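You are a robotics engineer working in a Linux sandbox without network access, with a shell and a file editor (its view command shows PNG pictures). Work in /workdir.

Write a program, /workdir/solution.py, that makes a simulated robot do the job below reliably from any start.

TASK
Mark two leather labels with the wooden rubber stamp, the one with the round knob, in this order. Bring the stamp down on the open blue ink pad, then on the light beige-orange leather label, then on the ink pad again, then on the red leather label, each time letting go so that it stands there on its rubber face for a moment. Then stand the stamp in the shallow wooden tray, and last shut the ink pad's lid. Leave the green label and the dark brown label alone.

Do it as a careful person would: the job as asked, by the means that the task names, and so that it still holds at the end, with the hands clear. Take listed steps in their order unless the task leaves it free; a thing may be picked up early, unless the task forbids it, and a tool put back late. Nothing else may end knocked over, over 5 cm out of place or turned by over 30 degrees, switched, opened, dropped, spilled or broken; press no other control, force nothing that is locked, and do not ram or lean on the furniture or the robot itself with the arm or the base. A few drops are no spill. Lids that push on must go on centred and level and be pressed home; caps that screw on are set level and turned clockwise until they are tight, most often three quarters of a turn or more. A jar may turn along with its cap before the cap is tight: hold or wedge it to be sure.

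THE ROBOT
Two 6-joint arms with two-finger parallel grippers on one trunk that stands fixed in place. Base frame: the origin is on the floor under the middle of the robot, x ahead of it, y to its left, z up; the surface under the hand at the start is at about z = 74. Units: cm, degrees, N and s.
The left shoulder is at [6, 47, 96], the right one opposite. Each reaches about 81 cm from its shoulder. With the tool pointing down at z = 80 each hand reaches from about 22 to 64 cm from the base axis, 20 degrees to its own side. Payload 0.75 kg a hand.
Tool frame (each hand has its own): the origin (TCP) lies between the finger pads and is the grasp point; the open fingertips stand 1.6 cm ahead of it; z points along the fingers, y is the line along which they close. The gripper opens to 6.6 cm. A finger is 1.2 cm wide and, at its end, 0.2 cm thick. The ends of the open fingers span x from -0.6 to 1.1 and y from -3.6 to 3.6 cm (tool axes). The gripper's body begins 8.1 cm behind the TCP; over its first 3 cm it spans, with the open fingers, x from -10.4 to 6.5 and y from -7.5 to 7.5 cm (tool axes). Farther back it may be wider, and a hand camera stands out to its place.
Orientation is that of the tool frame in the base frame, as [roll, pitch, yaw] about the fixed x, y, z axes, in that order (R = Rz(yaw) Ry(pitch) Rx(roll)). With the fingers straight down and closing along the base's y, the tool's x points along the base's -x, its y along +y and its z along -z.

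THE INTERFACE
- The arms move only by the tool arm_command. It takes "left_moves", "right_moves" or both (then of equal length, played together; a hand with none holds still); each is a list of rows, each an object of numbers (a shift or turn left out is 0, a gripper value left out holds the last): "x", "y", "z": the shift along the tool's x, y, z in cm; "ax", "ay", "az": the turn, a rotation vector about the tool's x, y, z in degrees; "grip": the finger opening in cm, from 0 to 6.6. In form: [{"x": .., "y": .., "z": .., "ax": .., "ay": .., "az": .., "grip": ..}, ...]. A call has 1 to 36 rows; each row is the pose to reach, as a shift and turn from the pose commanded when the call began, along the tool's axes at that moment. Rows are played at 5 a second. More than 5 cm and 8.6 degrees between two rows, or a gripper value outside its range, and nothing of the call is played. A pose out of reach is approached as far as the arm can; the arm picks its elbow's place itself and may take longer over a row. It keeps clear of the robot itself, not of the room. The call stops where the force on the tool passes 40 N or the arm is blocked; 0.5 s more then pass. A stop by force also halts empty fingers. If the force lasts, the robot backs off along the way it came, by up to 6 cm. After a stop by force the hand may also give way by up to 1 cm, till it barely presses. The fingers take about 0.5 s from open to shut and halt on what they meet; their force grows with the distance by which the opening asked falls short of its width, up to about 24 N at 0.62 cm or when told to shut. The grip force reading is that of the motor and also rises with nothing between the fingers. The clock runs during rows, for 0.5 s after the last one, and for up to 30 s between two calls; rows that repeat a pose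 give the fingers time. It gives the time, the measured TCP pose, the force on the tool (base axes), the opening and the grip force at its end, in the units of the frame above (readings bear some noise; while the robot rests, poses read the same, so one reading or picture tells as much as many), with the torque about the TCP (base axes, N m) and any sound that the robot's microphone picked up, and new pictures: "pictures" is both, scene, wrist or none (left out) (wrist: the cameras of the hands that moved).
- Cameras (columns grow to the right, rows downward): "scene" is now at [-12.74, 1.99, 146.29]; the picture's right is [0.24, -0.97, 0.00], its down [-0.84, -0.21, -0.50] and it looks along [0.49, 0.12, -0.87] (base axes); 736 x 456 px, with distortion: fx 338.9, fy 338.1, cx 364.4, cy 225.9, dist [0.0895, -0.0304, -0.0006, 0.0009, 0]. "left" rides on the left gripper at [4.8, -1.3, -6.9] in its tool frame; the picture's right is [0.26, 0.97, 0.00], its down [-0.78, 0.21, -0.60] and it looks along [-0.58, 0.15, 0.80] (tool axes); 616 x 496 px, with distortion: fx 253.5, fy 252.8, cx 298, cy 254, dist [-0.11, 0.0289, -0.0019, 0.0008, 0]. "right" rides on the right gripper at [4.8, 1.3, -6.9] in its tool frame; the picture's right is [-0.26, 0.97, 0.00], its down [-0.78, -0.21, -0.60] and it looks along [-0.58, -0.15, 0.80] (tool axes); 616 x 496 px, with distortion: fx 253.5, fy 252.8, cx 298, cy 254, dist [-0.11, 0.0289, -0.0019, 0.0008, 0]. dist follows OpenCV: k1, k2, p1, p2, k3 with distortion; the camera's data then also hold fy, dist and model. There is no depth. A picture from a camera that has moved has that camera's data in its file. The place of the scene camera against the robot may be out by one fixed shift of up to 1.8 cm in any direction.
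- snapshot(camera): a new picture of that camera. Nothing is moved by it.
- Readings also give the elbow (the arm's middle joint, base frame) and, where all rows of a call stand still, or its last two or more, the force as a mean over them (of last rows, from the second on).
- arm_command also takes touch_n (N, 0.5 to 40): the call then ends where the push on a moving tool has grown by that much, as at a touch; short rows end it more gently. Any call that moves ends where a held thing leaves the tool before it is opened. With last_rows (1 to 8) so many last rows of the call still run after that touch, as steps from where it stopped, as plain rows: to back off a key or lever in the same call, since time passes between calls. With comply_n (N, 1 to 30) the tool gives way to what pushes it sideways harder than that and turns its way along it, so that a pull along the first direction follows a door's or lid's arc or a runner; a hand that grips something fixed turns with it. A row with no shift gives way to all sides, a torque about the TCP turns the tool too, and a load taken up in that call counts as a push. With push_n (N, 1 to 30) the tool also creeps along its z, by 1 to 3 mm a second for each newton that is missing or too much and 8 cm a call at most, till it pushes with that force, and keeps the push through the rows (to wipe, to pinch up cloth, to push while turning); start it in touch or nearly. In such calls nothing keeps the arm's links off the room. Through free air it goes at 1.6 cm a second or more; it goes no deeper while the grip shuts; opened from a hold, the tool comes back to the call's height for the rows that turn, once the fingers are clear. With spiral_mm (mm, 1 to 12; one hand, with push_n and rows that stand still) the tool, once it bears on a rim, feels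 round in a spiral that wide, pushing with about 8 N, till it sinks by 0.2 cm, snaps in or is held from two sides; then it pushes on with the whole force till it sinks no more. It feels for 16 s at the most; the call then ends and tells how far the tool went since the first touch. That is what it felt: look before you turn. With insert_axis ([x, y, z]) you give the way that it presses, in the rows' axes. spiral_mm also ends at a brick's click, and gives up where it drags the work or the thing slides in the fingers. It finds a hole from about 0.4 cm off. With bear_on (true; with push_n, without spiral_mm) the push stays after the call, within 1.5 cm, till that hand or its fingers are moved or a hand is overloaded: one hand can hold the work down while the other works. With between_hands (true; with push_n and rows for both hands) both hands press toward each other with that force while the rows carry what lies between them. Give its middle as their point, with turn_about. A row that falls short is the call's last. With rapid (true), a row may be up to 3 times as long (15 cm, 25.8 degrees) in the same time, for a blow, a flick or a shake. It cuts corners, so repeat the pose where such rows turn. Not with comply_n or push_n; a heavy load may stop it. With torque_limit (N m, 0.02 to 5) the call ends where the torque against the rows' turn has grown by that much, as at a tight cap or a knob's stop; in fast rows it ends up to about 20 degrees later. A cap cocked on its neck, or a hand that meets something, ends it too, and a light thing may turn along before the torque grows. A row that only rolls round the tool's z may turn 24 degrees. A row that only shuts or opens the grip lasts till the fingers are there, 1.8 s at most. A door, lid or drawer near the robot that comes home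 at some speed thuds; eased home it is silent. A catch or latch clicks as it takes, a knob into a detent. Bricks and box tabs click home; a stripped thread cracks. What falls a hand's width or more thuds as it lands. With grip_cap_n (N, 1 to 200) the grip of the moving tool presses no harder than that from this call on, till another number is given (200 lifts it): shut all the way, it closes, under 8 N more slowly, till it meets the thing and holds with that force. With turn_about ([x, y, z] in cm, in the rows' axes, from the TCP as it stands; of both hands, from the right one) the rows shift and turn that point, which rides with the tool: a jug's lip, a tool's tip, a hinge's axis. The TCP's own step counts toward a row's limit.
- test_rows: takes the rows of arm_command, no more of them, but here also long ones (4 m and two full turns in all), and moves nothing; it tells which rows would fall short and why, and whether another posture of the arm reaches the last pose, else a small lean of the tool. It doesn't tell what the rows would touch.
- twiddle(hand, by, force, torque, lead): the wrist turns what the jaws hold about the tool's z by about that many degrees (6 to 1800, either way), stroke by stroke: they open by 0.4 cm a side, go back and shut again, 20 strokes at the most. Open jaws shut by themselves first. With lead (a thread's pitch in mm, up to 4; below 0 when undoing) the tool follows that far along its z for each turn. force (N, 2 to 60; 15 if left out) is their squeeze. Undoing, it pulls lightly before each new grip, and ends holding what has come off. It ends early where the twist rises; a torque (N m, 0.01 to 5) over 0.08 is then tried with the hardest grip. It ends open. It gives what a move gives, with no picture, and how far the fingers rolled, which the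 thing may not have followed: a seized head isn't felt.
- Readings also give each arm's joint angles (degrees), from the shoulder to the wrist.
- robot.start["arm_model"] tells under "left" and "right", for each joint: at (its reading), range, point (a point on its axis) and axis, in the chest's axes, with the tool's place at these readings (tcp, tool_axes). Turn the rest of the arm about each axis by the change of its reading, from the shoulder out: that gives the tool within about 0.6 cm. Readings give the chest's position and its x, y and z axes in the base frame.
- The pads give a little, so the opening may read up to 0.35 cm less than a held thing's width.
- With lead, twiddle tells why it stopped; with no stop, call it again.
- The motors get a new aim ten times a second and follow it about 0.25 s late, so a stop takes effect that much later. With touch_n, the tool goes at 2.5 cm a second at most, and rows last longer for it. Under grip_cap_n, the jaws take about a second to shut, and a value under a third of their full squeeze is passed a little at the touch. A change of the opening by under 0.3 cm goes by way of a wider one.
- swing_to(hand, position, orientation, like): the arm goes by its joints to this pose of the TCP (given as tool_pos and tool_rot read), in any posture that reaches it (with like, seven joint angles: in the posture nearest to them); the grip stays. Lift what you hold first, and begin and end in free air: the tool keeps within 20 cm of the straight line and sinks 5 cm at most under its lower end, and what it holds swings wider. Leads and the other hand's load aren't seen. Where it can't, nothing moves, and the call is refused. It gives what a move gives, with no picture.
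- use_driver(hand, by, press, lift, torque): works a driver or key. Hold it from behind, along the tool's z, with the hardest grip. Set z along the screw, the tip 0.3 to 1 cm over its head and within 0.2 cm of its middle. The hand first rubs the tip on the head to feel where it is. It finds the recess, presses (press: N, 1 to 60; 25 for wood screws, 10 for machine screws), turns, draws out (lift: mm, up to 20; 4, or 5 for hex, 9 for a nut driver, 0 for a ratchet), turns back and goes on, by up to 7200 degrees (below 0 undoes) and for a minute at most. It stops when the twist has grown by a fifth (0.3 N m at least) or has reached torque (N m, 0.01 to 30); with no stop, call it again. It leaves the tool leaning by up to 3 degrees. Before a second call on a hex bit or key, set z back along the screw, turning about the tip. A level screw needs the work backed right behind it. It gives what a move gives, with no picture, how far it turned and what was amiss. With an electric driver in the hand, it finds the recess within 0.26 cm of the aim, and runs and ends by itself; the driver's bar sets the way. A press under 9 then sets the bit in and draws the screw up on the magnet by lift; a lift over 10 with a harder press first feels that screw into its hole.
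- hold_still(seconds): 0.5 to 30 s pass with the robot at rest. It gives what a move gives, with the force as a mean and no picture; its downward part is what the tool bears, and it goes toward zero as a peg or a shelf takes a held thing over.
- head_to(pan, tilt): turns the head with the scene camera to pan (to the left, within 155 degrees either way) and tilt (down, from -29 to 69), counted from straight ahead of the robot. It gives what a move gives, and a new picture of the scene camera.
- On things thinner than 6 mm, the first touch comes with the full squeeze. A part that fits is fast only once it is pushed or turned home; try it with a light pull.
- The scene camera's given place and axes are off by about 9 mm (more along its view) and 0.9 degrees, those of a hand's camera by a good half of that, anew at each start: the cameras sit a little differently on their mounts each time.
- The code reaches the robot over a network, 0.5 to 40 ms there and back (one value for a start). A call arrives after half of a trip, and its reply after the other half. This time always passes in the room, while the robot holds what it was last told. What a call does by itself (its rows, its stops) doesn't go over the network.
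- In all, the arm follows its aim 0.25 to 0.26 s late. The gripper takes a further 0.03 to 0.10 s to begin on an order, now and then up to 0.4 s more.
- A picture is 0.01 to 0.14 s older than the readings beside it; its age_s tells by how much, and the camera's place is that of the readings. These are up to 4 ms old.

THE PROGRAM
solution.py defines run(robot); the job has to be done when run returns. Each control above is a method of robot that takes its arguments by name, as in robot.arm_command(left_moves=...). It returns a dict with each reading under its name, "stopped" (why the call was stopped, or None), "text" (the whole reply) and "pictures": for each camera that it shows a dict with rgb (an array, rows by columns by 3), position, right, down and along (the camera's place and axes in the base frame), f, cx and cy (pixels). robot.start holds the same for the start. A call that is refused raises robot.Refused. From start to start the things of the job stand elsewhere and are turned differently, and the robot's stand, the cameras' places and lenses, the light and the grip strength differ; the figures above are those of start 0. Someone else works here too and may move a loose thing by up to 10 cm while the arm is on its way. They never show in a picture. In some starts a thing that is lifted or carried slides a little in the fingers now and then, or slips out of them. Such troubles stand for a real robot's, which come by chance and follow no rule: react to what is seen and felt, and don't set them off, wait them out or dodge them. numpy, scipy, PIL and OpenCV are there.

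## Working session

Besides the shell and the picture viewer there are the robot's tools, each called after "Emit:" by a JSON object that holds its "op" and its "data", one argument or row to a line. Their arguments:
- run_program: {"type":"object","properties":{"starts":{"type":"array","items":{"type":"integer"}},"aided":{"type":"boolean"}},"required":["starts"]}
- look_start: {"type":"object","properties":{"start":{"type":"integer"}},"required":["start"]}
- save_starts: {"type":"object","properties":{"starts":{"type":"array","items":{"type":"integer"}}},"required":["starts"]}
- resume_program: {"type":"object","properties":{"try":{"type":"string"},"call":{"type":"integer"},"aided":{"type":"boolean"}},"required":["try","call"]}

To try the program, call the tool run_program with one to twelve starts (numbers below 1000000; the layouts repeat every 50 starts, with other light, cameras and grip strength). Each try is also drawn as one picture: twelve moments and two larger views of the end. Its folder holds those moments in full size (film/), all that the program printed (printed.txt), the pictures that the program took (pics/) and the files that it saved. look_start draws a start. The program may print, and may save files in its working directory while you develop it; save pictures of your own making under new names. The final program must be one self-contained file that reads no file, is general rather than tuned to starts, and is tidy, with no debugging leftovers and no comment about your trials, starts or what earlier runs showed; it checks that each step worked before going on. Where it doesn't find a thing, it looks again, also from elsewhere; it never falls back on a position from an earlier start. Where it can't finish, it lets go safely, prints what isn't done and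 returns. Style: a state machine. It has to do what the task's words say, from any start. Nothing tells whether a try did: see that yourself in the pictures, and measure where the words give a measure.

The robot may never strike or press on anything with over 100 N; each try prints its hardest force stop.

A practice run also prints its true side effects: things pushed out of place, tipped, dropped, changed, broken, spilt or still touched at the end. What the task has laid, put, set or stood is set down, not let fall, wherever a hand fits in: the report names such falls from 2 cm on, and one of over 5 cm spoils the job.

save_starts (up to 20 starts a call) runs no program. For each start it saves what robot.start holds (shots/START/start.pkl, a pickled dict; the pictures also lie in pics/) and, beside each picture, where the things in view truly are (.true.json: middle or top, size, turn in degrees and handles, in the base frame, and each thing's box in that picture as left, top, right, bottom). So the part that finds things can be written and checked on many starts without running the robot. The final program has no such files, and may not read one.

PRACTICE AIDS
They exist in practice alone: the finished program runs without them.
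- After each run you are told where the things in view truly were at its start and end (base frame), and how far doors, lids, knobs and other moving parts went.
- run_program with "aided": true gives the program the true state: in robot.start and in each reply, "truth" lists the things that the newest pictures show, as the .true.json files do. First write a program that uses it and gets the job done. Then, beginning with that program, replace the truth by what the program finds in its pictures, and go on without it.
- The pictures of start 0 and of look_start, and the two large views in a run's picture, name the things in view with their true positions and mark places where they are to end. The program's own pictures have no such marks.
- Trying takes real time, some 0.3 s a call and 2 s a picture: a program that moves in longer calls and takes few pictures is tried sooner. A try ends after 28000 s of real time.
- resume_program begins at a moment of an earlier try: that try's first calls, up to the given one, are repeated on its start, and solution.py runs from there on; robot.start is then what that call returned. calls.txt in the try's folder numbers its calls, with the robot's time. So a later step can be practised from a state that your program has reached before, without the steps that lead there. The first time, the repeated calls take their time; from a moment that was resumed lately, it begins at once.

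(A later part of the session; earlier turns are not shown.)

```bash
cd /workdir && cat src/50_arm.py src/60_world.py
```

```text
# ---------------------------------------------------------------------------
# The arms
# ---------------------------------------------------------------------------

class Link:
    """The robot's controls and its newest readings."""

    def __init__(self, robot):
        self.robot, self.readings = robot, robot.start

    def call(self, control, **arguments):
        try:
            reply = getattr(self.robot, control)(**arguments)
        except self.robot.Refused as refusal:
            raise Setback(f"{control} was refused: {refusal}") from refusal
        self.readings = {**self.readings, **reply}
        return reply


def overreach(joints):
    """By how much postures lie beyond the range in which the arm works well."""
    _, rise, bend, roll, pitch, spin = np.moveaxis(joints, -1, 0)
    return np.max([rise - 72, 22 - bend, bend - 155, np.abs(roll) - 78, np.abs(roll) - 2.5 * np.abs(pitch),
                   12 - np.abs(pitch), np.abs(pitch - 10) - 105, np.abs(spin) - 160], axis=0)


def strain(joints, slack=0.0):
    """A cost that grows as postures get awkward, and is infinite for those out of range."""
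    _, _, bend, roll, pitch, spin = np.moveaxis(joints, -1, 0)
    cost = (2 * ramp(bend, 55, 15) ** 2 + 1.5 * ramp(np.abs(pitch), 35, 5) ** 2
            + (roll / 60) ** 2 + (spin / 110) ** 2)
    excess = overreach(joints)
    return np.where(excess > slack, np.inf, cost + np.maximum(excess, 0))


class Arm:
    """One arm. Its joint angles are the true ones, as far as the cameras have shown their offsets."""

    FRICTION = np.array([0.18, 1.05, 0.48, 0.08, 0.3, 0.15])
    SAG = np.array([0.0, 0.4, 0.0, 0.0, 0.2, 0.0])
    LIMITS = np.array([[-170, -60, 14, -80, -98, -168], [170, 95, 170, 80, 120, 168]])
    ROWS_A_CALL = 22

    def __init__(self, link, side):
        self.link, self.side = link, side
        self.outward = 1 if side == "left" else -1
        model = link.readings["arm_model"][side]
        points = np.add(model["point"], link.readings["chest position"])
        self.shoulder = points[1]
        self.lengths = [norm(points[3] - points[1]), norm(points[5] - points[3]),
                        norm(np.subtract(model["tcp"], model["point"][5]))]
        sense = np.sign(model["axis"][0][2])
        self.senses = np.array([sense, 1, 1, sense, 1, sense])
        self.zeros = (lean(points[3] - points[1]) - model["at"][1]) * np.array([0, 1, -1, 0, 0, 0])
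        self.lag_rising, self.lag_falling = self.SAG - self.FRICTION, self.SAG + self.FRICTION
        self.offsets = np.zeros(6)
        self.commanded = self.reading

    @property
    def reading(self):
        rotation = Rotation.from_euler("xyz", self.link.readings[self.side + "_tool_rot"], degrees=True)
        return make_pose(self.link.readings[self.side + "_tool_pos"], rotation.as_matrix())

    @property
    def joints(self):
        """The joint angles, made finer by the reading of the tool's position."""
        joints = np.delete(self.link.readings[self.side + "_joint angles"], 2) * self.senses + self.zeros
        gains = self._jacobian(joints)[:3]
        miss = origin(self.reading) - origin(self.forward(joints))
        return joints + gains.T @ np.linalg.solve(gains @ gains.T + 0.01 * np.eye(3), miss) + self.offsets

    @property
    def pose(self):
        return self.forward(self.joints)

    @property
    def opening(self):
        return self.link.readings[self.side + "_gripper_width"]

    @property
    def shape(self):
        return hand_shape(round(self.opening, 1))

    def forward(self, joints):
        swivel, rise, bend, roll, pitch, spin = np.moveaxis(joints, -1, 0)
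        upper = rot_z(swivel) @ rot_y(rise)
        fore = upper @ rot_y(bend)
        tool = fore @ rot_z(roll) @ rot_y(pitch) @ rot_z(spin)
        reach = sum(link[..., 2] * length for link, length in zip((upper, fore, tool), self.lengths))
        return make_pose(self.shoulder + reach, tool)

    def _jacobian(self, joints):
        return difference(self.forward(joints + 0.01 * np.eye(6)), self.forward(joints)).T / 0.01

    def solve(self, poses):
        """Joint angles for tool poses; where one is too far, those of the stretched arm."""
        upper, fore, hand = self.lengths
        wrist = origin(poses) - hand * poses[..., :3, 2] - self.shoulder
        span = np.clip(norm(wrist, axis=-1), 5, upper + fore - 0.01)
        bend = np.degrees(np.arccos((span ** 2 - upper ** 2 - fore ** 2) / (2 * upper * fore)))
        rise = lean(wrist) - np.degrees(np.arccos((span ** 2 + upper ** 2 - fore ** 2) / (2 * upper * span)))
        rest = rot_y(-rise - bend) @ rot_z(-bearing(wrist)) @ poses[..., :3, :3]
        roll = wrap(bearing(rest[..., 2]), 180)
        rest = rot_z(-roll) @ rest
        pitch = bearing(rest[..., [2, 0], 2])
        spin = bearing((rot_y(-pitch) @ rest)[..., 0])
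        return np.stack([bearing(wrist), rise, bend, roll, pitch, spin], axis=-1)

    def solve_near(self, pose, joints):
        """Joint angles for a pose, found from nearby ones; at a joint's limit, the tool's turn gives way."""
        weights = 1 / np.array([0.05, 0.05, 0.05, 1, 1, 1, 100, 100, 100, 12, 100, 100])
        return least_squares(lambda angles: weights * np.r_[difference(self.forward(angles), pose), angles - joints],
                             np.clip(joints, *self.LIMITS),
                             lambda angles: weights[:, None] * np.r_[self._jacobian(angles), np.eye(6)],
                             bounds=self.LIMITS, xtol=1e-5, ftol=1e-5).x

    def between(self, first, last, stride):
        """Postures on the straight way between two, for rows of at most stride."""
        travel = distance(self.forward(first), self.forward(last)) / stride
        rows = int(np.ceil(max(1, travel, np.abs(last - first).max() / (2 + 2 * stride))))
        return list(np.linspace(first, last, rows + 1)[1:])

    def _play(self, poses, **grip):
        steps = []
        for before, pose in zip([self.commanded, *poses], poses):
            change = difference(pose, before)
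            count = int(max(norm(change[:3]) / 4.6, norm(change[3:]) / 7.5)) + 1
            steps += [nudged(before, change * (k + 1) / count) for k in range(count)]
        for first in range(0, len(steps), self.ROWS_A_CALL):
            batch = np.array(steps[first:first + self.ROWS_A_CALL])
            rows = [dict(zip(("x", "y", "z", "ax", "ay", "az"), row), **grip)
                    for row in difference(inv(self.commanded) @ batch, np.eye(4)).tolist()]
            reply = self.link.call("arm_command", **{self.side + "_moves": rows})
            self.commanded = self.reading
            if reply["stopped"]:
                raise Setback(f"the {self.side} arm was stopped: {reply['stopped']}")
            if "out of reach" in reply["text"]:
                raise FellShort(f"the {self.side} arm fell short")
            self.commanded = batch[-1]

    def _aim(self, joints, ways):
        """The pose to command so that joints which move these ways come to rest at the angles."""
        lag = (self.lag_rising * (1 + ways) + self.lag_falling * (1 - ways)) / 2
        return self.forward(joints - self.offsets - lag)

    def follow(self, path, in_touch=False):
        """Go through postures, leading the joints by their lag, which is learnt in free air."""
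        ways = np.clip(np.diff([self.joints, *path], axis=0) / 0.05, -1, 1)
        self._play(self._aim(np.array(path), ways))
        if not in_touch:
            miss = np.clip(self.joints - path[-1], -0.6, 0.6) * (np.abs(ways[-1]) == 1)
            self.lag_rising = self.lag_rising + miss * (0.5 + 0.25 * ways[-1])
            self.lag_falling = self.lag_falling + miss * (0.5 - 0.25 * ways[-1])

    def glide(self, pose, stride=1.0, in_touch=False):
        """Go a short way."""
        joints = self.joints
        self.follow(self.between(joints, self.solve_near(pose, joints), stride), in_touch)

    def trace(self, poses):
        """Go through poses that lie close together, pushing something along."""
        path = [self.joints]
        for pose in poses:
            path.append(self.solve_near(pose, path[-1]))
        self.follow(path[1:], in_touch=True)

    def settle(self, pose):
        """Go a short way, and make up for what is missing."""
        for _ in range(3):
            self.glide(pose)
            if distance(self.pose, pose) < 0.2:
                break

    def relax(self):
        """Stop pushing, and stay put."""
        self._play([self._aim(self.joints, 0)])

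    def grip(self, opening):
        self.relax()
        self._play([self.commanded] * 3, grip=opening)

    def lower(self, pose, most=2.0):
        """Go down to a pose and on, till something bears the hand and it presses lightly."""
        self.glide(shifted(pose, 0.25 * UP), stride=0.4, in_touch=True)
        for depth in np.arange(0.1, most, 0.3):
            before = origin(self.pose)[2]
            aim = shifted(pose, -depth * UP)
            self.glide(aim, in_touch=True)
            height = origin(self.pose)[2]
            if before - height < 0.12 and height - origin(aim)[2] > 0.55:
                self.relax()
                return
        raise Setback("nothing bore the stamp where it should have")


# ---------------------------------------------------------------------------
# Where things are
# ---------------------------------------------------------------------------

CAMERAS = ("scene", *SIDES)
LANDMARKS = tuple(name for name in SHAPES if name != "stamp")
BYSTANDERS = ("green label", "brown label", "row counter")


def slopes(function, values):
    return (np.array([function(values + step) for step in 1e-3 * np.eye(len(values))]) - function(values)).T / 1e-3


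class Filter:
    """A Kalman filter over named blocks of numbers."""

    GATE = 30.0

    def __init__(self, sizes):
        ends = np.cumsum(list(sizes.values()))
        self.index = {name: np.arange(end - size, end) for (name, size), end in zip(sizes.items(), ends)}
        self.state, self.covariance = np.zeros(ends[-1]), np.eye(ends[-1])

    def value(self, name):
        return self.state[self.index[name]]

    def spread(self, name, function):
        """How uncertain a function of the named values is."""
        index = self.index[name]
        gains = slopes(function, self.state[index])
        return np.sqrt(np.diag(gains @ self.covariance[np.ix_(index, index)] @ gains.T))

    def reset(self, name, value, spread):
        index = self.index[name]
        self.state[index] = value
        self.covariance[index] = self.covariance[:, index] = 0
        self.loosen(name, spread)

    def loosen(self, name, spread):
        self.covariance[self.index[name], self.index[name]] += np.square(spread)

    def update(self, names, miss, noise):
        """Take in a measurement, given as its miss for the named values, unless it is too surprising."""
        index = np.concatenate([self.index[name] for name in names])
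        state = self.state
        for _ in range(3):
            slope = -slopes(miss, state[index])
            surprise = miss(state[index]) + slope @ (state - self.state)[index]
            expected = slope @ self.covariance[np.ix_(index, index)] @ slope.T + noise
            gain = self.covariance[:, index] @ slope.T @ inv(expected)
            state = self.state + gain @ surprise
        if surprise @ inv(expected) @ surprise > self.GATE:
            return False
        self.state, self.covariance = state, self.covariance - gain @ expected @ gain.T
        return True


class World:
    """The things' poses and the cameras' errors, kept up to date from pictures.

    A camera's errors are the shift and turn of its mount and, on a hand, the offsets of the arm's joints.
    """

    SCENE_ERRORS = np.array([1.3, 1.3, 1.3, 1.0, 1.0, 1.0])
    HAND_ERRORS = np.array([0.45, 0.45, 0.45, 0.5, 0.5, 0.5, 0.9, 0.7, 0.9, 2.8, 2.0, 2.2])
    STAMP_LYING = make_pose([0, 3.9, 1.57], rot_x(90)), make_pose([-3.8, 0, 3.4], rot_y(107))

    def __init__(self, link, arms):
        self.link, self.arms = link, arms
        self.filter = Filter({"scene": 6, **dict.fromkeys(SIDES, 12), **dict.fromkeys(LANDMARKS, 3)})
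        for camera in CAMERAS:
            self.filter.reset(camera, 0, self.HAND_ERRORS if camera in SIDES else self.SCENE_ERRORS)
        self.known = set()
        self.lid_angle = LID_OPEN
        self.holder = None
        self.stamp = None  # its pose: in the holder's tool axes if there is a holder, else in base axes
        self.views, self.placings = {}, {}

    @property
    def stamp_fallen(self):
        return not self.holder and "stamp" in self.known and lean(self.stamp[:3, 2]) > 30

    def shape(self, name):
        if name == "stamp" and self.stamp_fallen:
            return FALLEN_STAMP
        return pad_shape(self.lid_angle) if name == "pad" else SHAPES[name]

    def pose(self, name):
        if name == "stamp":
            return self.holder.pose @ self.stamp if self.holder else self.stamp
        return self._on_table(self.filter.value(name))

    def things(self, *but):
        return [(self.shape(name), self.pose(name)) for name in SHAPES if name in self.known and name not in but]

    def hand_stamp_to(self, holder):
        pose = self.pose("stamp")
        self.holder, self.stamp = holder, inv(holder.pose) @ pose if holder else pose

    def look(self, camera, wanted=()):
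        """Take a picture, follow the known things in it, seek lost and wanted ones, and name those seen."""
        self._take_picture(camera)
        seen = set()
        for name in LANDMARKS:  # the plain sightings go first, as they steady the camera
            if name in self.known and is_plain(match := self._track(camera, name, self.shape(name))):
                self._accept(camera, name, match)
                seen.add(name)
        rest = (self.known - {"stamp"}).union(wanted) - seen
        return seen | {name for name in SHAPES if name in rest and self._spot(camera, name, name in wanted)}

    def measure_lid(self, camera):
        """Find the lid's angle in a new picture, and tell whether that worked."""
        self.look(camera)
        merits = {angle: merit(self._track(camera, "pad", pad_shape(angle)))
                  for angle in (0, 7, 15, *range(25, LID_OPEN + 1, 10))}
        best = max(merits, key=lambda angle: merits[angle] + 0.04 * (angle == self.lid_angle))
        if merits[best] > 0.75:
            self.lid_angle = best
        return merits[best] > 0.75

    @staticmethod
    def _on_table(place):
        return make_pose([place[0], place[1], TABLE_Z], rot_z(place[2]))

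    def _ground(self, point):
        """The place under a point on which the stamp would rest."""
        for name, half_size in (("pad", [5.5, 3.6]), ("tray", [7.0, 4.5])):
            if name in self.known and np.all(np.abs(apply(inv(self.pose(name)), point)[:2]) < half_size):
                return np.r_[point[:2], TABLE_Z + STATIONS[name].seat[2]]
        return np.r_[point[:2], TABLE_Z + 0.15]

    def _take_picture(self, camera):
        """Keep a new view, and how its true pose depends on the camera's errors."""
        view = View(self.link.call("snapshot", camera=camera)["pictures"][camera])
        arm, given = self.arms.get(camera), view.pose
        if arm:
            joints = arm.joints - arm.offsets
            view.mount = inv(arm.forward(joints)) @ given
            self.placings[camera] = lambda errors: arm.forward(joints + errors[6:]) @ nudged(view.mount, errors[:6])
        else:
            self.placings[camera] = lambda errors: nudged(given, errors)
        view.pose = self.placings[camera](self.filter.value(camera))
        before, self.views[camera] = self.views.get(camera), view
        if arm and before:
            travel = min(3 + distance(view.pose, before.pose) + 0.3 * angle_between(view.pose, before.pose), 40)
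            self.filter.loosen(camera, travel * np.repeat([0, 0, 0.003, 0.008], 3))
        elif arm:
            self._sight_fingertips(camera)

    def _sight_fingertips(self, camera):
        """The open fingers show how far a hand's camera sits from its given place."""
        view = self.views[camera]
        shifts = grid(around(1.0, 0.1), around(1.0, 0.1), [0]) @ view.pose[:3, :3].T
        _, start = sweep(view, FINGERTIPS, view.pose @ inv(view.mount), shifts)
        match = fit(view, FINGERTIPS, start, np.repeat([0.8, 0.2], 3))
        if match.visible > 0.6 and match.support > 0.7:
            def miss(errors):
                return origin(match.pose - view.pose @ inv(nudged(view.mount, errors[:6])))

            self.filter.update([camera], miss, match.covariance[:3, :3])

    def _unsteadiness(self, camera):
        """How uncertain the shift and turn of a camera's newest view are."""
        placing, pose = self.placings[camera], self.views[camera].pose
        return self.filter.spread(camera, lambda errors: difference(placing(errors), pose))

    def _freedom(self, camera, height, tilt, turn):
        """How far a fit may give, where the thing itself is that unsure."""
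        return np.hypot(1.5 * self._unsteadiness(camera), [2.0, 2.0, height, tilt, tilt, turn])

    def _spot(self, camera, name, wanted):
        """Tell whether a thing is seen; one that is wanted, or plainly gone from its place, is sought."""
        if name in self.known:
            match = self._track(camera, name, self.shape(name))
            if match.visible > 0.3 and match.support > 0.65 and self._accept(camera, name, match):
                return True
            wanted = wanted or (match.visible > 0.7 and name not in BYSTANDERS)
        return wanted and is_plain(match := self._seek(camera, name)) and self._accept(camera, name, match)

    def _track(self, camera, name, shape):
        """Match a thing close to where it is believed to be."""
        view, pose, others = self.views[camera], self.pose(name), self.things(name)
        points = view.outline(shape, pose, 60)[0]
        if not len(points) or view.in_sight(apply(pose, points), others).mean() < 0.3:
            return Match(pose, None, 0.0, 0.0)
        firm, loose = self._freedom(camera, 0.3, 0.7, 8.0), self._freedom(camera, 1.0, 6.0, 8.0)
        across = around(min(1.0 + 0.025 * norm(firm[3:5]) * distance(pose, view.pose), 9.0), 0.7 * shape.grain)
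        shifts = grid(across, across, [0]) @ view.pose[:3, :3].T

        def attempts(start, freedom):
            swept = sweep(view, shape, start, shifts)[1]
            return [fit(view, shape, first, freedom, others, slack)
                    for first, slack in ((start, 0.6), (start, 2.0), (swept, 1.4))]

        if name != "stamp":
            return max(attempts(pose, firm), key=merit)
        if self.holder or self.stamp_fallen:
            return max(attempts(pose, loose), key=merit)
        upright = max(attempts(make_pose(self._ground(origin(pose)), rot_z(bearing(pose[:, 0]))), firm), key=merit)
        if upright.support > 0.8 or camera == "scene":
            return upright
        return max(upright, *attempts(pose, loose), key=merit)

    def _seek(self, camera, name):
        """Match a thing anywhere it may have got to."""
        view, shape, others = self.views[camera], self.shape(name), self.things(name)
        firm, loose = self._freedom(camera, 0.3, 0.7, 15), self._freedom(camera, 1.0, 8.0, 15)
        tiles, stance = TILES, np.eye(4)
        if name in self.known:
            tiles = TILES[norm((TILES - origin(self.pose(name)))[:, :2], axis=1) < 16]
            stance = make_pose(rotation=rot_z(bearing(self.pose(name)[:, 0])))
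        if name != "stamp":
            return seek(view, shape, tiles, turned(stance, 360 if name == "pad" else 180), firm, others)
        if self.holder:
            tool = self.holder.pose
            shifts = grid(around(2.0, 0.3), [0], around(2.0, 0.3)) @ tool[:3, :3].T
            swings = tool @ make_pose(rotation=rot_y(around(60, 10))) @ self.stamp
            swept = sorted((sweep(view, shape, pose, shifts) for pose in swings), key=lambda pair: -pair[0])
            return max((fit(view, shape, pose, loose, others) for _, pose in swept[:4]), key=merit)
        tiles = [self._ground(tile) for tile in tiles]
        upright = seek(view, STAMP, tiles, turned(stance, 180), firm, others)
        if merit(upright) > 0.9:
            return upright
        freedom = firm if camera == "scene" else loose
        lying = max((seek(view, FALLEN_STAMP, tiles, turned(stance, 360), freedom, others)
                     for stance in self.STAMP_LYING), key=merit)
        return lying if merit(lying) > merit(upright) + 0.1 else upright

    def _accept(self, camera, name, match):
        """Take in a sighting, and tell whether it was believed; only a plain one may be a surprise."""
        view, placing = self.views[camera], self.placings[camera]
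        if name == "stamp":
            if camera == "scene" and not is_plain(match):
                return False
            self.stamp = inv(self.holder.pose) @ match.pose if self.holder else match.pose
        else:
            def miss(values):
                return difference(match.pose, view.pose @ inv(placing(values[3:])) @ self._on_table(values[:3]))

            sighting = (name, camera), miss, match.covariance
            if not is_plain(match):
                if norm(self._unsteadiness(camera)[3:]) > 2.5 or not self.filter.update(*sighting):
                    return False
            elif name not in self.known or not self.filter.update(*sighting):
                self.filter.reset(name, [*origin(match.pose)[:2], bearing(match.pose[:, 0])], [5, 5, 20])
                self.filter.update(*sighting)
            view.pose = placing(self.filter.value(camera))
            for arm in self.arms.values():
                arm.offsets = self.filter.value(arm.side)[6:]
        self.known.add(name)
        return True
```

```bash
cd /workdir && cat src/70_plan.py
```

```text
# ---------------------------------------------------------------------------
# Planning
# ---------------------------------------------------------------------------

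# seat: where the stamp's foot belongs; play: how far from there it may go; room: the area that the
# foot must keep to; skew: the angle from which it looks askew; near: how close counts as on it.
Station = namedtuple("Station", "seat play room skew near")
ON_LABEL = Station([0, 0, 0.33], (0, 0), (9.0, 9.0), 7, 1.1)
STATIONS = {
    "pad": Station([0, -0.1, 1.3], (1.0, 0), (4.6, 3.6), 20, 2.0),
    "tray": Station([0, 0, 0.45], (2.6, 1.8), (6.0, 3.5), 70, 3.8),
    "beige label": ON_LABEL,
    "red label": ON_LABEL,
}
# grasp: the tool's pose in the stamp's axes; seat: the pose that the stamp is to be given.
Plan = namedtuple("Plan", "cost grasp seat", defaults=(None, None))
Stroke = namedtuple("Stroke", "cost tools")
AJAR = 5.0
HOVER = 3.0
TILTS = (0, 10, 20, 30, 38, 45, 52, 58)
BLOCK_GRASPS = np.array([make_pose(rot_z(end) @ [-2.0, 0, 0.5], tool_rotation(end, tilt)) @ make_pose([-0.9, 0, -1.5])
                         for end in (0, 180) for tilt in (38, 43, 48)])
HAND_OVER_COST = 3.0
DIRECTIONS = tool_rotation(*grid(range(0, 360, 6), range(0, 181, 6)).T)[:, :, 2].T.astype(np.float32)


def extents(things, sense=1):
    """How far each convex part of (shape, pose) pairs extends in every direction."""
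    return np.array([(sense * apply(pose, part).astype(np.float32) @ DIRECTIONS).max(axis=0)
                     for shape, pose in things for part in shape.parts])


def gap(things, obstacles):
    """The least distance between things and obstacles, which are given by their extents."""
    return -float((extents(things, -1)[:, None] + obstacles).min(axis=2).max())


def crowding(clearance):
    return np.inf if clearance < 0.5 else 3 * ramp(clearance, 2.0, 0.5) ** 2


def backed_off(tool):
    return shifted(tool, 1.5 * UP - 5.0 * tool[..., :3, 2])


def jostling(grasp, other):
    """The cost of two hands' nearness while both hold the stamp."""
    if grasp[:3, 2] @ other[:3, 2] > 0.2:
        return np.inf
    return crowding(gap([(hand_shape(AJAR), grasp)], extents([(hand_shape(AJAR), other)])) - 0.3)


def cheapest(costs, surcharge):
    """The index with the least cost plus surcharge, which is slow to work out, and that sum."""
    best, least = None, np.inf
    for flat in np.argsort(costs, axis=None):
        index = np.unravel_index(flat, costs.shape)
        if costs[index] >= least - 0.1:
            break
        total = costs[index] + surcharge(*index)
        if total < least:
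            best, least = index, total
    return best, least


class Planner:
    """Chooses one arm's postures and routes among the things as they now stand."""

    def __init__(self, world, arm):
        self.world, self.arm = world, arm
        self.other = next(other for other in world.arms.values() if other is not arm)
        self.fixtures = extents([(ROBOT_BASE, np.eye(4))] + [
            (world.shape(name), world.pose(name)) for name in ("pad", "tray", "row counter") if name in world.known])
        self._crowdings = {}

    def _crowding(self, tool, stamp):
        """The cost of a hand's nearness to things as it takes or leaves the stamp."""
        key = (tool.round(2) + 0.0).tobytes()
        if key not in self._crowdings:
            hand = hand_shape(AJAR)
            floor = min(apply(tool, part)[:, 2].min() for part in hand.parts[2:]) - TABLE_Z - 1.0
            self._crowdings[key] = crowding(min(floor, gap([(hand, tool), (hand, backed_off(tool))], self.fixtures)))
        if np.isinf(self._crowdings[key]):
            return np.inf
        return self._crowdings[key] + min(crowding(gap([(STAMP, shifted(stamp, HOVER * UP))], self.fixtures)), 10)

    def _middle(self, name):
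        """Where the stamp's foot belongs. It overhangs a label, so there it shifts away from close neighbours."""
        if STATIONS[name] is not ON_LABEL:
            return STATIONS[name].seat
        shifts = grid(around(0.6, 0.15), around(0.6, 0.15), [0])
        feet = self.world.pose(name) @ make_pose(shifts)
        best, _ = cheapest(np.where(norm(shifts, axis=1) < 0.65, norm(shifts, axis=1), np.inf),
                           lambda index: 3 * ramp(gap([(STAMP_FOOT, feet[index])], self.fixtures), 0.5, -0.5))
        return shifts[best] + ON_LABEL.seat

    def seats(self, name):
        """Poses for the stamp in a station's axes, and what speaks against each."""
        station = STATIONS[name]
        options = grid(around(station.play[0], 1.3), around(station.play[1], 1.0), range(0, 360, 5))
        spans = np.abs(rot_z(options[:, 2])[:, :2, :2]) @ [3.1, 1.6]
        options = options[np.all(np.abs(options[:, :2]) + spans <= station.room, axis=1)]
        askew = np.abs(wrap(options[:, 2], 180)) / station.skew
        costs = np.minimum(askew, askew ** 2) + (norm(options[:, :2], axis=1) / 1.4) ** 2
        return make_pose(options * [1, 1, 0] + self._middle(name), rot_z(options[:, 2])), costs

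    def grasps(self):
        """Poses for the tool in the stamp's axes, and what speaks against each."""
        stamp = self.world.pose("stamp")
        if not self.world.stamp_fallen:
            headings, tilts = grid(range(0, 360, 5), TILTS).T
            return make_pose(KNOB, tool_rotation(headings, tilts)), ((tilts - 8) / 35) ** 2
        headings, tilts = grid(bearing(stamp[2, :3]) + np.array([0, 180]), around(60, 5)).T
        grasps = make_pose(KNOB, tool_rotation(headings, tilts)) @ make_pose([0, 0, -0.4])
        return grasps, np.where(lean(-(stamp @ grasps)[:, :3, 2]) < 60, (tilts / 60) ** 2, np.inf)

    def pickups(self):
        """The grasps that are possible where the stamp now is, and their costs."""
        stamp = self.world.pose("stamp")
        grasps, costs = self.grasps()
        costs = costs + strain(self.arm.solve(stamp @ grasps))
        costs += [self._crowding(stamp @ grasp, stamp) if np.isfinite(cost) else 0
                  for grasp, cost in zip(grasps, costs)]
        return grasps[np.isfinite(costs)], costs[np.isfinite(costs)]

    def delivery(self, name, grasps, grasp_costs=0.0, slack=0.0):
        """The best of some grasps and the best seat for setting the stamp on a station."""
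        seats, seat_costs = self.seats(name)
        stamps = self.world.pose(name) @ seats
        tools = stamps[:, None] @ grasps
        costs = seat_costs[:, None] + grasp_costs + strain(self.arm.solve(tools), slack)
        best, cost = cheapest(costs, lambda seat, grasp: self._crowding(tools[seat, grasp], stamps[seat]))
        return Plan(cost, grasps[best[1]], seats[best[0]]) if best else Plan(np.inf)

    def takeovers(self, name):
        """What it costs the other hand to set the stamp on a station, for each grasp on the block."""
        planner = Planner(self.world, self.other)
        return np.array([planner.delivery(name, grasp[None]).cost for grasp in BLOCK_GRASPS])

    def transfer(self, name):
        """The best way of taking the stamp to a station; a plan without a seat needs the other hand."""
        grasps, costs = self.pickups()
        if not len(grasps):
            return Plan(np.inf)
        direct = self.delivery(name, grasps, costs)
        if direct.cost < 2 * HAND_OVER_COST:
            return direct
        best, cost = cheapest(costs[:, None] + self.takeovers(name) + HAND_OVER_COST,
                              lambda own, other: jostling(grasps[own], BLOCK_GRASPS[other]))
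        return Plan(cost, grasps[best[0]]) if cost < direct.cost else direct

    def meeting(self, name):
        """Where to hold out the stamp, and the other hand's grasp for taking it on to a station."""
        hold = inv(self.world.stamp)
        grasp_costs = self.takeovers(name) + [jostling(hold, grasp) for grasp in BLOCK_GRASPS]
        x, y, height, slant, turn = grid(range(28, 53, 4), range(-20, 21, 4), [HOVER, 6, 10, 14], [0, 15, 30],
                                         range(0, 360, 10)).T
        stamps = make_pose(np.c_[x, y, TABLE_Z + height], rot_y(-slant) @ rot_z(turn))
        costs = strain(self.arm.solve(stamps @ hold)) + 0.4 * height + slant / 15
        for _, pose in self.world.things("stamp"):
            costs += 2 * ramp(np.hypot(x - pose[0, 3], y - pose[1, 3]), 12, 4)
        stamps, costs = stamps[np.isfinite(costs)], costs[np.isfinite(costs)]
        tools = stamps[:, None] @ BLOCK_GRASPS

        def surcharge(place, grasp):
            return sum(self._crowding(tool, stamps[place]) for tool in (stamps[place] @ hold, tools[place, grasp]))

        best, cost = cheapest(costs[:, None] + grasp_costs + strain(self.other.solve(tools)), surcharge)
        return Plan(cost, BLOCK_GRASPS[best[1]], stamps[best[0]]) if best else Plan(np.inf)

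    def bare_patch(self):
        """A pose for the held stamp on the nearest bare part of the table."""
        x, y, turn = grid(range(24, 53, 3), range(-39, 40, 3), range(0, 360, 15)).T
        stamps = make_pose(np.c_[x, y, np.full(len(x), TABLE_Z)], rot_z(turn))
        tools = stamps @ inv(self.world.stamp)
        patch = grid(around(4, 1), around(4, 1), [0])

        def surcharge(index):
            bare = self.world.views["scene"].colour_at("white", apply(stamps[index], patch)).mean()
            return 100 * (1 - bare) + min(self._crowding(tools[index], stamps[index]), 30)

        best, _ = cheapest(strain(self.arm.solve(tools), slack=7) + 0.05 * distance(tools, self.arm.pose), surcharge)
        if best is None:
            raise Setback("there is no room to put the stamp down")
        return stamps[best]

    def load(self, tool):
        """The hand and what it holds, with the tool at a pose."""
        held = [(STAMP, tool @ self.world.stamp)] if self.world.holder is self.arm else []
        return [(self.arm.shape, tool), *held]

    def lookout(self, name, tool):
        """A tool pose near the given one from which neither hand nor stamp hides a thing."""
        view = copy(self.world.views[self.arm.side])
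        shifts = grid(around(9, 3), around(9, 3), [HOVER + 1, HOVER + 4, HOVER + 8])
        tools = shifted(tool, shifts)
        costs = (0.15 * norm(shifts, axis=1) + 0.08 * distance(tools, self.arm.pose)
                 + 0.3 * strain(self.arm.solve(tools), slack=7))
        shape, pose = self.world.shape(name), self.world.pose(name)

        def surcharge(index):
            view.pose = tools[index] @ view.mount
            load = self.load(tools[index])
            points = apply(pose, view.outline(shape, pose, 60)[0])
            hidden = 1 - view.in_sight(points, load + self.world.things(name, "stamp")).mean()
            return 8 * ramp(hidden, 0 if STATIONS[name] is ON_LABEL else 0.35, 1) + crowding(gap(load, self.fixtures) - 0.7)

        best, _ = cheapest(costs, surcharge)
        return tools[best] if best else shifted(tool, HOVER * UP)

    def route(self, goal):
        """Postures that lead to the goal's, on the lowest way that is clear."""
        arm, world = self.arm, self.world
        others = [(self.other.shape, self.other.pose)]
        if world.holder is not arm and "stamp" in world.known:
            others.append((STAMP, world.pose("stamp")))
        obstacles = np.vstack([self.fixtures, extents([(CLUTTER, np.eye(4)), *others])])
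        ends = np.array([arm.joints, goal])
        tools = arm.forward(ends)
        end_gaps = np.array([gap(self.load(tool), obstacles) for tool in tools])
        routes = []
        for level in origin(tools)[:, 2].max() + np.array([-np.inf, 0, 2.5, 5, 7.5, 10, 13, 17]):
            raised = [arm.solve_near(shifted(tool, (level - origin(tool)[2]) * UP), joints)
                      for tool, joints in zip(tools, ends) if level > origin(tool)[2] + 0.5]
            stops = [ends[0], *raised, goal]
            path = [joints for leg in zip(stops, stops[1:]) for joints in arm.between(*leg, 2.2)]
            spare = min(gap(self.load(tool), obstacles) - min(2.0, *(end_gaps - 0.4 + 0.1 * distance(tools, tool)))
                        for tool in arm.forward(np.array(path)))
            if spare >= 0:
                return path
            routes.append((spare, path))
        spare, path = max(routes, key=lambda route: route[0])
        if spare < -1.0:
            raise Setback(f"the {arm.side} arm has no clear way")
        return path

    def lid_stroke(self):
        """Tool poses, in the pad's axes, that push the lid over along its arc with shut fingers."""
        world = self.world
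        angles = np.arange(world.lid_angle + 22, 25 if world.lid_angle > 50 else -6, -5.5)
        spokes = rot_x(-angles) @ -LEFTWARD
        slopes = rot_x(-np.minimum(angles, 90))
        arc = HINGE + LID_LENGTH * spokes + slopes @ [0, 2.1, 1.0]
        places, headings, tilts = grid([0, -3.5, 3.5], range(0, 360, 10), TILTS[:6]).T
        tips = make_pose(arc + places[:, None, None] * AHEAD, tool_rotation(headings, tilts)[:, None])
        strokes = world.pose("pad") @ tips @ make_pose([-0.3, 0, -1.5])
        costs = strain(self.arm.solve(strokes)).max(axis=1) + (tilts / 25) ** 2 + np.abs(places)
        hand, rest = hand_shape(0.0), extents([(ROBOT_BASE, np.eye(4)), *world.things("pad")])

        def surcharge(index):
            stroke = strokes[index]
            return (crowding(gap([(hand, stroke[0]), (hand, shifted(stroke[0], HOVER * UP))], self.fixtures))
                    + crowding(gap([(hand, tool) for tool in stroke[::4]], rest)))

        best, cost = cheapest(costs, surcharge)
        return Stroke(cost, best and inv(world.pose("pad")) @ strokes[best])
```

```bash
cd /workdir && cat src/80_job.py
```

```text
# ---------------------------------------------------------------------------
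# The job
# ---------------------------------------------------------------------------

STEPS = ("pad", "beige label", "pad", "red label", "tray")


class State(Enum):
    PREPARE = auto()
    SURVEY = auto()
    APPROACH = auto()
    GRASP = auto()
    HAND_OVER = auto()
    CARRY = auto()
    SET_DOWN = auto()
    LET_STAND = auto()
    PUT_ASIDE = auto()
    SHUT_LID = auto()
    CHECK_LID = auto()
    CHECK_TRAY = auto()
    RECOVER = auto()
    GIVE_UP = auto()
    DONE = auto()


def has_moved(before, after):
    return distance(before, after) > 1.5 or angle_between(before, after) > 12


def place_words(name):
    return f"{'in' if name == 'tray' else 'on'} the {name}"


class Job:
    """The state machine. Each state has a method of its name, which returns the next state."""

    MOST_SETBACKS = 14
    MOST_STATES = 160

    def __init__(self, robot):
        self.link = Link(robot)
        self.arms = {side: Arm(self.link, side) for side in SIDES}
        self.world = World(self.link, self.arms)
        self.arm = self.arms["right"]
        self.step = 0
        self.plan = None
        self.setbacks = 0

    def run(self):
        state = State.PREPARE
        for count in itertools.count():
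            try:
                state = getattr(self, state.name.lower())()
            except Setback as setback:
                print(f"{state.name}: {setback}")
                self.setbacks += 1
                state = State.RECOVER
            if state is State.DONE:
                return
            if self.setbacks > self.MOST_SETBACKS or count > self.MOST_STATES:
                state = State.GIVE_UP

    @property
    def station(self):
        return STEPS[self.step]

    @property
    def planner(self):
        return Planner(self.world, self.arm)

    # States

    def prepare(self):
        """Look over the table with all cameras, and take the hands aside."""
        self.link.call("head_to", pan=3, tilt=50)
        for arm in self.arms.values():
            if arm.opening < OPEN - 0.1:
                arm.grip(OPEN)
        for camera in CAMERAS:
            self.world.look(camera, set(SHAPES) - self.world.known)
        self._park(*self.arms.values())
        self.world.look("scene", SHAPES)
        return State.SURVEY

    def survey(self):
        """Find what is needed and not known, and take up the job where it stands."""
        if not self._find(*{"pad", "stamp", *STEPS[self.step:]} - self.world.known):
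            return State.GIVE_UP
        if self.step == len(STEPS):
            return State.SHUT_LID if self.world.lid_angle else State.CHECK_LID
        return State.CARRY if self.world.holder else State.APPROACH

    def approach(self):
        """Bring a hand before the knob, and see that the stamp is still there."""
        world = self.world
        if STATIONS[self.station] is ON_LABEL and not self._stamp_on("pad"):
            self.step -= 1  # a stamp that has stood elsewhere needs fresh ink
        planned = world.pose("stamp")
        if not self._face_stamp(self.station):
            raise Setback(f"no hand can take the stamp to the {self.station}")
        if not self._sees("stamp") or has_moved(planned, world.pose("stamp")):
            return State.SURVEY
        return State.GRASP

    def grasp(self):
        """Shut the fingers on the knob, and lift."""
        self._take_hold(self.plan.grasp)
        self.arm.glide(shifted(self.arm.pose, (HOVER + 0.5) * UP))
        self._check_hold()
        return State.HAND_OVER if self.plan.seat is None else State.CARRY

    def hand_over(self):
        """Hold the stamp out, and let the other hand take it by the block."""
        giver, taker = self.arm, self.planner.other
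        meeting = self.planner.meeting(self.station)
        if meeting.seat is None:
            return State.PUT_ASIDE
        taker.grip(AJAR)
        self._travel(giver, meeting.seat @ inv(self.world.stamp))
        self._check_hold()
        self.arm = taker
        self._travel(taker, backed_off(self.world.pose("stamp") @ meeting.grasp))
        if "stamp" not in self.world.look(taker.side, {"stamp"}):
            raise Setback("the other hand does not see the stamp")
        self._take_hold(meeting.grasp)
        self._let_go(giver)
        self._park(giver)
        self._check_hold()
        return State.CARRY

    def carry(self):
        """Take the stamp close to its station, and look at both."""
        if not self._choose_seat():
            return State.HAND_OVER
        planned = self._seated_tool()
        self._travel(self.arm, self.planner.lookout(self.station, planned))
        if self.station not in self._check_hold(self.station) and not self._find(self.station):
            return State.SURVEY
        return State.CARRY if has_moved(planned, self._seated_tool()) else State.SET_DOWN

    def set_down(self):
        """Hold the stamp level over its seat, and lower it till it bears."""
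        if not self._choose_seat():
            return State.HAND_OVER
        arm, planned = self.arm, self._seated_tool()
        self._travel(arm, shifted(planned, HOVER * UP))
        arm.settle(shifted(planned, 1.2 * UP))
        for _ in range(3):
            self._check_hold(self.station)
            planned, earlier = self._seated_tool(), planned
            if has_moved(planned, earlier):
                arm.glide(shifted(arm.pose, HOVER * UP))
                return State.CARRY
            arm.settle(shifted(planned, 0.8 * UP))
            if distance(planned, earlier) < 0.4:
                break
        arm.lower(planned)
        self._check_hold()
        miss = origin(self.world.pose("stamp")) - origin(self._seat())
        if miss[2] > 0.45 + 0.05 * self.setbacks:  # the leeway grows, in case the height is misjudged
            raise Setback("the stamp stopped above its seat")
        if norm(miss[:2]) > 0.6 * STATIONS[self.station].near or not self._stamp_on(self.station):
            raise Setback("the stamp came down off its seat")
        return State.LET_STAND

    def let_stand(self):
        """Let go, draw back, and see that the stamp stands where it should."""
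        self._let_go(self.arm)
        self.link.call("hold_still", seconds=1.0)
        seen = self.world.look(self.arm.side, {"stamp", self.station})
        if self.station not in seen:  # it is under the stamp, unless it shows elsewhere
            self.world.look("scene", {self.station})
        if not self._find(*{"stamp"} - seen) or not self._stamp_on(self.station):
            raise Setback(f"the stamp does not stand {place_words(self.station)}")
        print(f"The stamp stood {place_words(self.station)}.")
        self.step += 1
        return State.SURVEY

    def put_aside(self):
        """Stand the stamp on a bare patch of the table."""
        self._park(self.planner.other)
        tool = self.planner.bare_patch() @ inv(self.world.stamp)
        self._travel(self.arm, shifted(tool, HOVER * UP))
        self.arm.lower(tool)
        self._let_go(self.arm)
        self._sees("stamp")
        return State.SURVEY

    def shut_lid(self):
        """Push the lid over from behind."""
        world = self.world
        self.arm, stroke = self._best_arm(Planner.lid_stroke)
        if stroke.tools is None:
            raise Setback("no hand can get behind the lid")
        arm, planned = self.arm, world.pose("pad")
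        self._clear_the_way()
        self._travel(arm, shifted(planned @ stroke.tools[len(stroke.tools) // 2], 7 * UP))
        if not self._find("pad") or has_moved(planned, world.pose("pad")):
            return State.SURVEY
        arm.grip(0.0)
        self._travel(arm, shifted(world.pose("pad") @ stroke.tools[0], 6 * UP))
        world.look(arm.side, {"pad"})
        if has_moved(planned, world.pose("pad")):
            return State.SURVEY
        first, *rest = world.pose("pad") @ stroke.tools
        arm.settle(first)
        arm.trace(rest)
        world.lid_angle = 0
        arm.glide(shifted(backed_off(arm.pose), 4 * UP), stride=2.0)
        arm.grip(AJAR)
        return State.CHECK_LID

    def check_lid(self):
        """See that the lid is shut."""
        if not any(self.world.measure_lid(camera) for camera in self._viewpoints()):
            return State.GIVE_UP
        if self.world.lid_angle:
            raise Setback("the lid is not shut")
        print("The ink pad's lid is shut.")
        return State.CHECK_TRAY

    def check_tray(self):
        """See that the stamp still stands in the tray, and take the hands clear."""
        if "stamp" not in self.world.look("scene", {"stamp"}):
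            self._face_stamp("tray")
            self._find("stamp")
        if not self._stamp_on("tray"):
            self.step = STEPS.index("tray")
            raise Setback("the stamp no longer stands in the tray")
        self._park(*self.arms.values())
        print("The job is done.")
        return State.DONE

    def recover(self):
        """Get the working hand free, and find out what became of the stamp."""
        world = self.world
        self.link.call("hold_still", seconds=1.0)
        if world.holder and world.holder.opening < 1.0:
            self._let_go(world.holder)
        if world.holder is self.arm:
            self.arm.glide(shifted(self.arm.pose, 1.5 * UP))
        else:
            self._let_go(self.arm)
        if world.holder:
            self.arm = world.holder
            self._park(self.planner.other)
            self._check_hold()
        else:
            self._sees("stamp")
        return State.SURVEY

    def give_up(self):
        """Let go safely, and tell what is left to do."""
        self.arm = self.world.holder or self.arm
        for put_down in (self.put_aside, self._put_down_here):
            with suppress(Setback):
                if self.world.holder:
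                    put_down()
        for arm in self.arms.values():
            with suppress(Setback):
                self._park(arm)
        left = [f"standing the stamp {place_words(name)}" for name in STEPS[self.step:]]
        print("Not done:", ", ".join([*left, "seeing the ink pad's lid shut"]))
        return State.DONE

    # Moving

    def _travel(self, arm, tool):
        planner, goal = Planner(self.world, arm), arm.solve(tool)
        try:
            arm.follow(planner.route(goal))
        except FellShort:  # as it may where the wrist passes through straight
            arm.follow(planner.route(goal))

    def _park(self, *arms):
        for arm in arms:
            rest = make_pose([33, 46 * arm.outward, 98], tool_rotation(-50 * arm.outward, 0))
            if distance(arm.pose, rest) > 4:
                self._travel(arm, rest)

    def _clear_the_way(self):
        self._park(self.planner.other)
        if abs(self.arm.opening - AJAR) > 0.3:
            self.arm.grip(AJAR)

    def _face_stamp(self, station):
        """Choose hand and grasp for taking the stamp to a station, go before it, and tell whether any will do."""
        self.arm, self.plan = self._best_arm(lambda planner: planner.transfer(station))
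        if self.plan.grasp is None:
            return False
        self._clear_the_way()
        self._travel(self.arm, backed_off(self.world.pose("stamp") @ self.plan.grasp))
        return True

    def _take_hold(self, grasp):
        """Centre the working hand on a grasp by sight, and shut its fingers."""
        world, arm = self.world, self.arm
        for _ in range(3):
            planned = world.pose("stamp")
            arm.settle(planned @ grasp)
            if "stamp" not in world.look(arm.side, {"stamp"}) or has_moved(planned, world.pose("stamp")):
                raise Setback("the stamp is not between the fingers")
            if distance(arm.pose, world.pose("stamp") @ grasp) < 0.3:
                break
        arm.grip(0.0)
        if not 2.2 < arm.opening < 3.5:
            raise Setback("the fingers missed the stamp")
        world.hand_stamp_to(arm)

    def _let_go(self, arm):
        if self.world.holder is arm:
            self.world.hand_stamp_to(None)
        arm.grip(AJAR)
        arm.glide(backed_off(arm.pose))

    def _put_down_here(self):
        lowest = min(apply(self.world.pose("stamp"), part)[:, 2].min() for part in STAMP.parts)
        with suppress(Setback):
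            self.arm.lower(shifted(self.arm.pose, (TABLE_Z + 2.0 - lowest) * UP), most=2.6)
        self._let_go(self.arm)

    # Choosing

    def _best_arm(self, make_plan):
        plans = {arm: make_plan(Planner(self.world, arm)) for arm in self.arms.values()}
        arm = min(plans, key=lambda arm: plans[arm].cost + 0.5 * (arm is not self.arm))
        return arm, plans[arm]

    def _choose_seat(self):
        self.plan = self.planner.delivery(self.station, inv(self.world.stamp)[None], slack=7)
        return self.plan.seat is not None

    def _seat(self):
        return self.world.pose(self.station) @ self.plan.seat

    def _seated_tool(self):
        return self._seat() @ inv(self.world.stamp)

    # Looking

    def _viewpoints(self):
        """Bring one camera after another into place, and name it."""
        yield self.arm.side
        yield "scene"
        with suppress(Setback):
            self.arm.glide(shifted(backed_off(self.arm.pose), 7 * UP), stride=2.0)
            yield self.arm.side
        self._park(*self.arms.values())
        yield "scene"
        for place, heading in (([30, 26, 98], -30), ([46, 22, 98], -20), ([34, 14, 98], -80), ([44, 6, 98], -40)):
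            for arm in self.arms.values():
                if arm is not self.world.holder:
                    self._travel(arm, make_pose(np.multiply(place, [1, arm.outward, 1]),
                                                tool_rotation(heading * arm.outward, 0)))
                    yield arm.side
                    self._park(arm)

    def _find(self, *names):
        """Look for things till all have been seen, and tell whether they have."""
        missing, viewpoints = set(names), self._viewpoints()
        while missing and (camera := next(viewpoints, None)):
            missing -= self.world.look(camera, missing)
        self._park(self.planner.other)
        self.world.known -= missing
        for name in missing:
            print(f"The {name} was not found.")
        return not missing

    def _sees(self, name):
        """Look for a thing with the working hand; if it isn't seen, its place is forgotten."""
        if name not in self.world.look(self.arm.side, {name}):
            self.world.known.discard(name)
        return name in self.world.known

    def _check_hold(self, *wanted):
        """See how the stamp sits in the fingers, and name the things seen."""
        if self.arm.opening < 1.0:
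            raise Setback("the stamp has left the fingers")
        return self.world.look(self.arm.side, {"stamp", *wanted})

    def _stamp_on(self, name):
        if not {"stamp", name} <= self.world.known:
            return False
        stamp, station = inv(self.world.pose(name)) @ self.world.pose("stamp"), STATIONS[name]
        return norm((origin(stamp) - station.seat)[:2]) < station.near and lean(stamp[:3, 2]) < 8


def run(robot):
    Job(robot).run()
```

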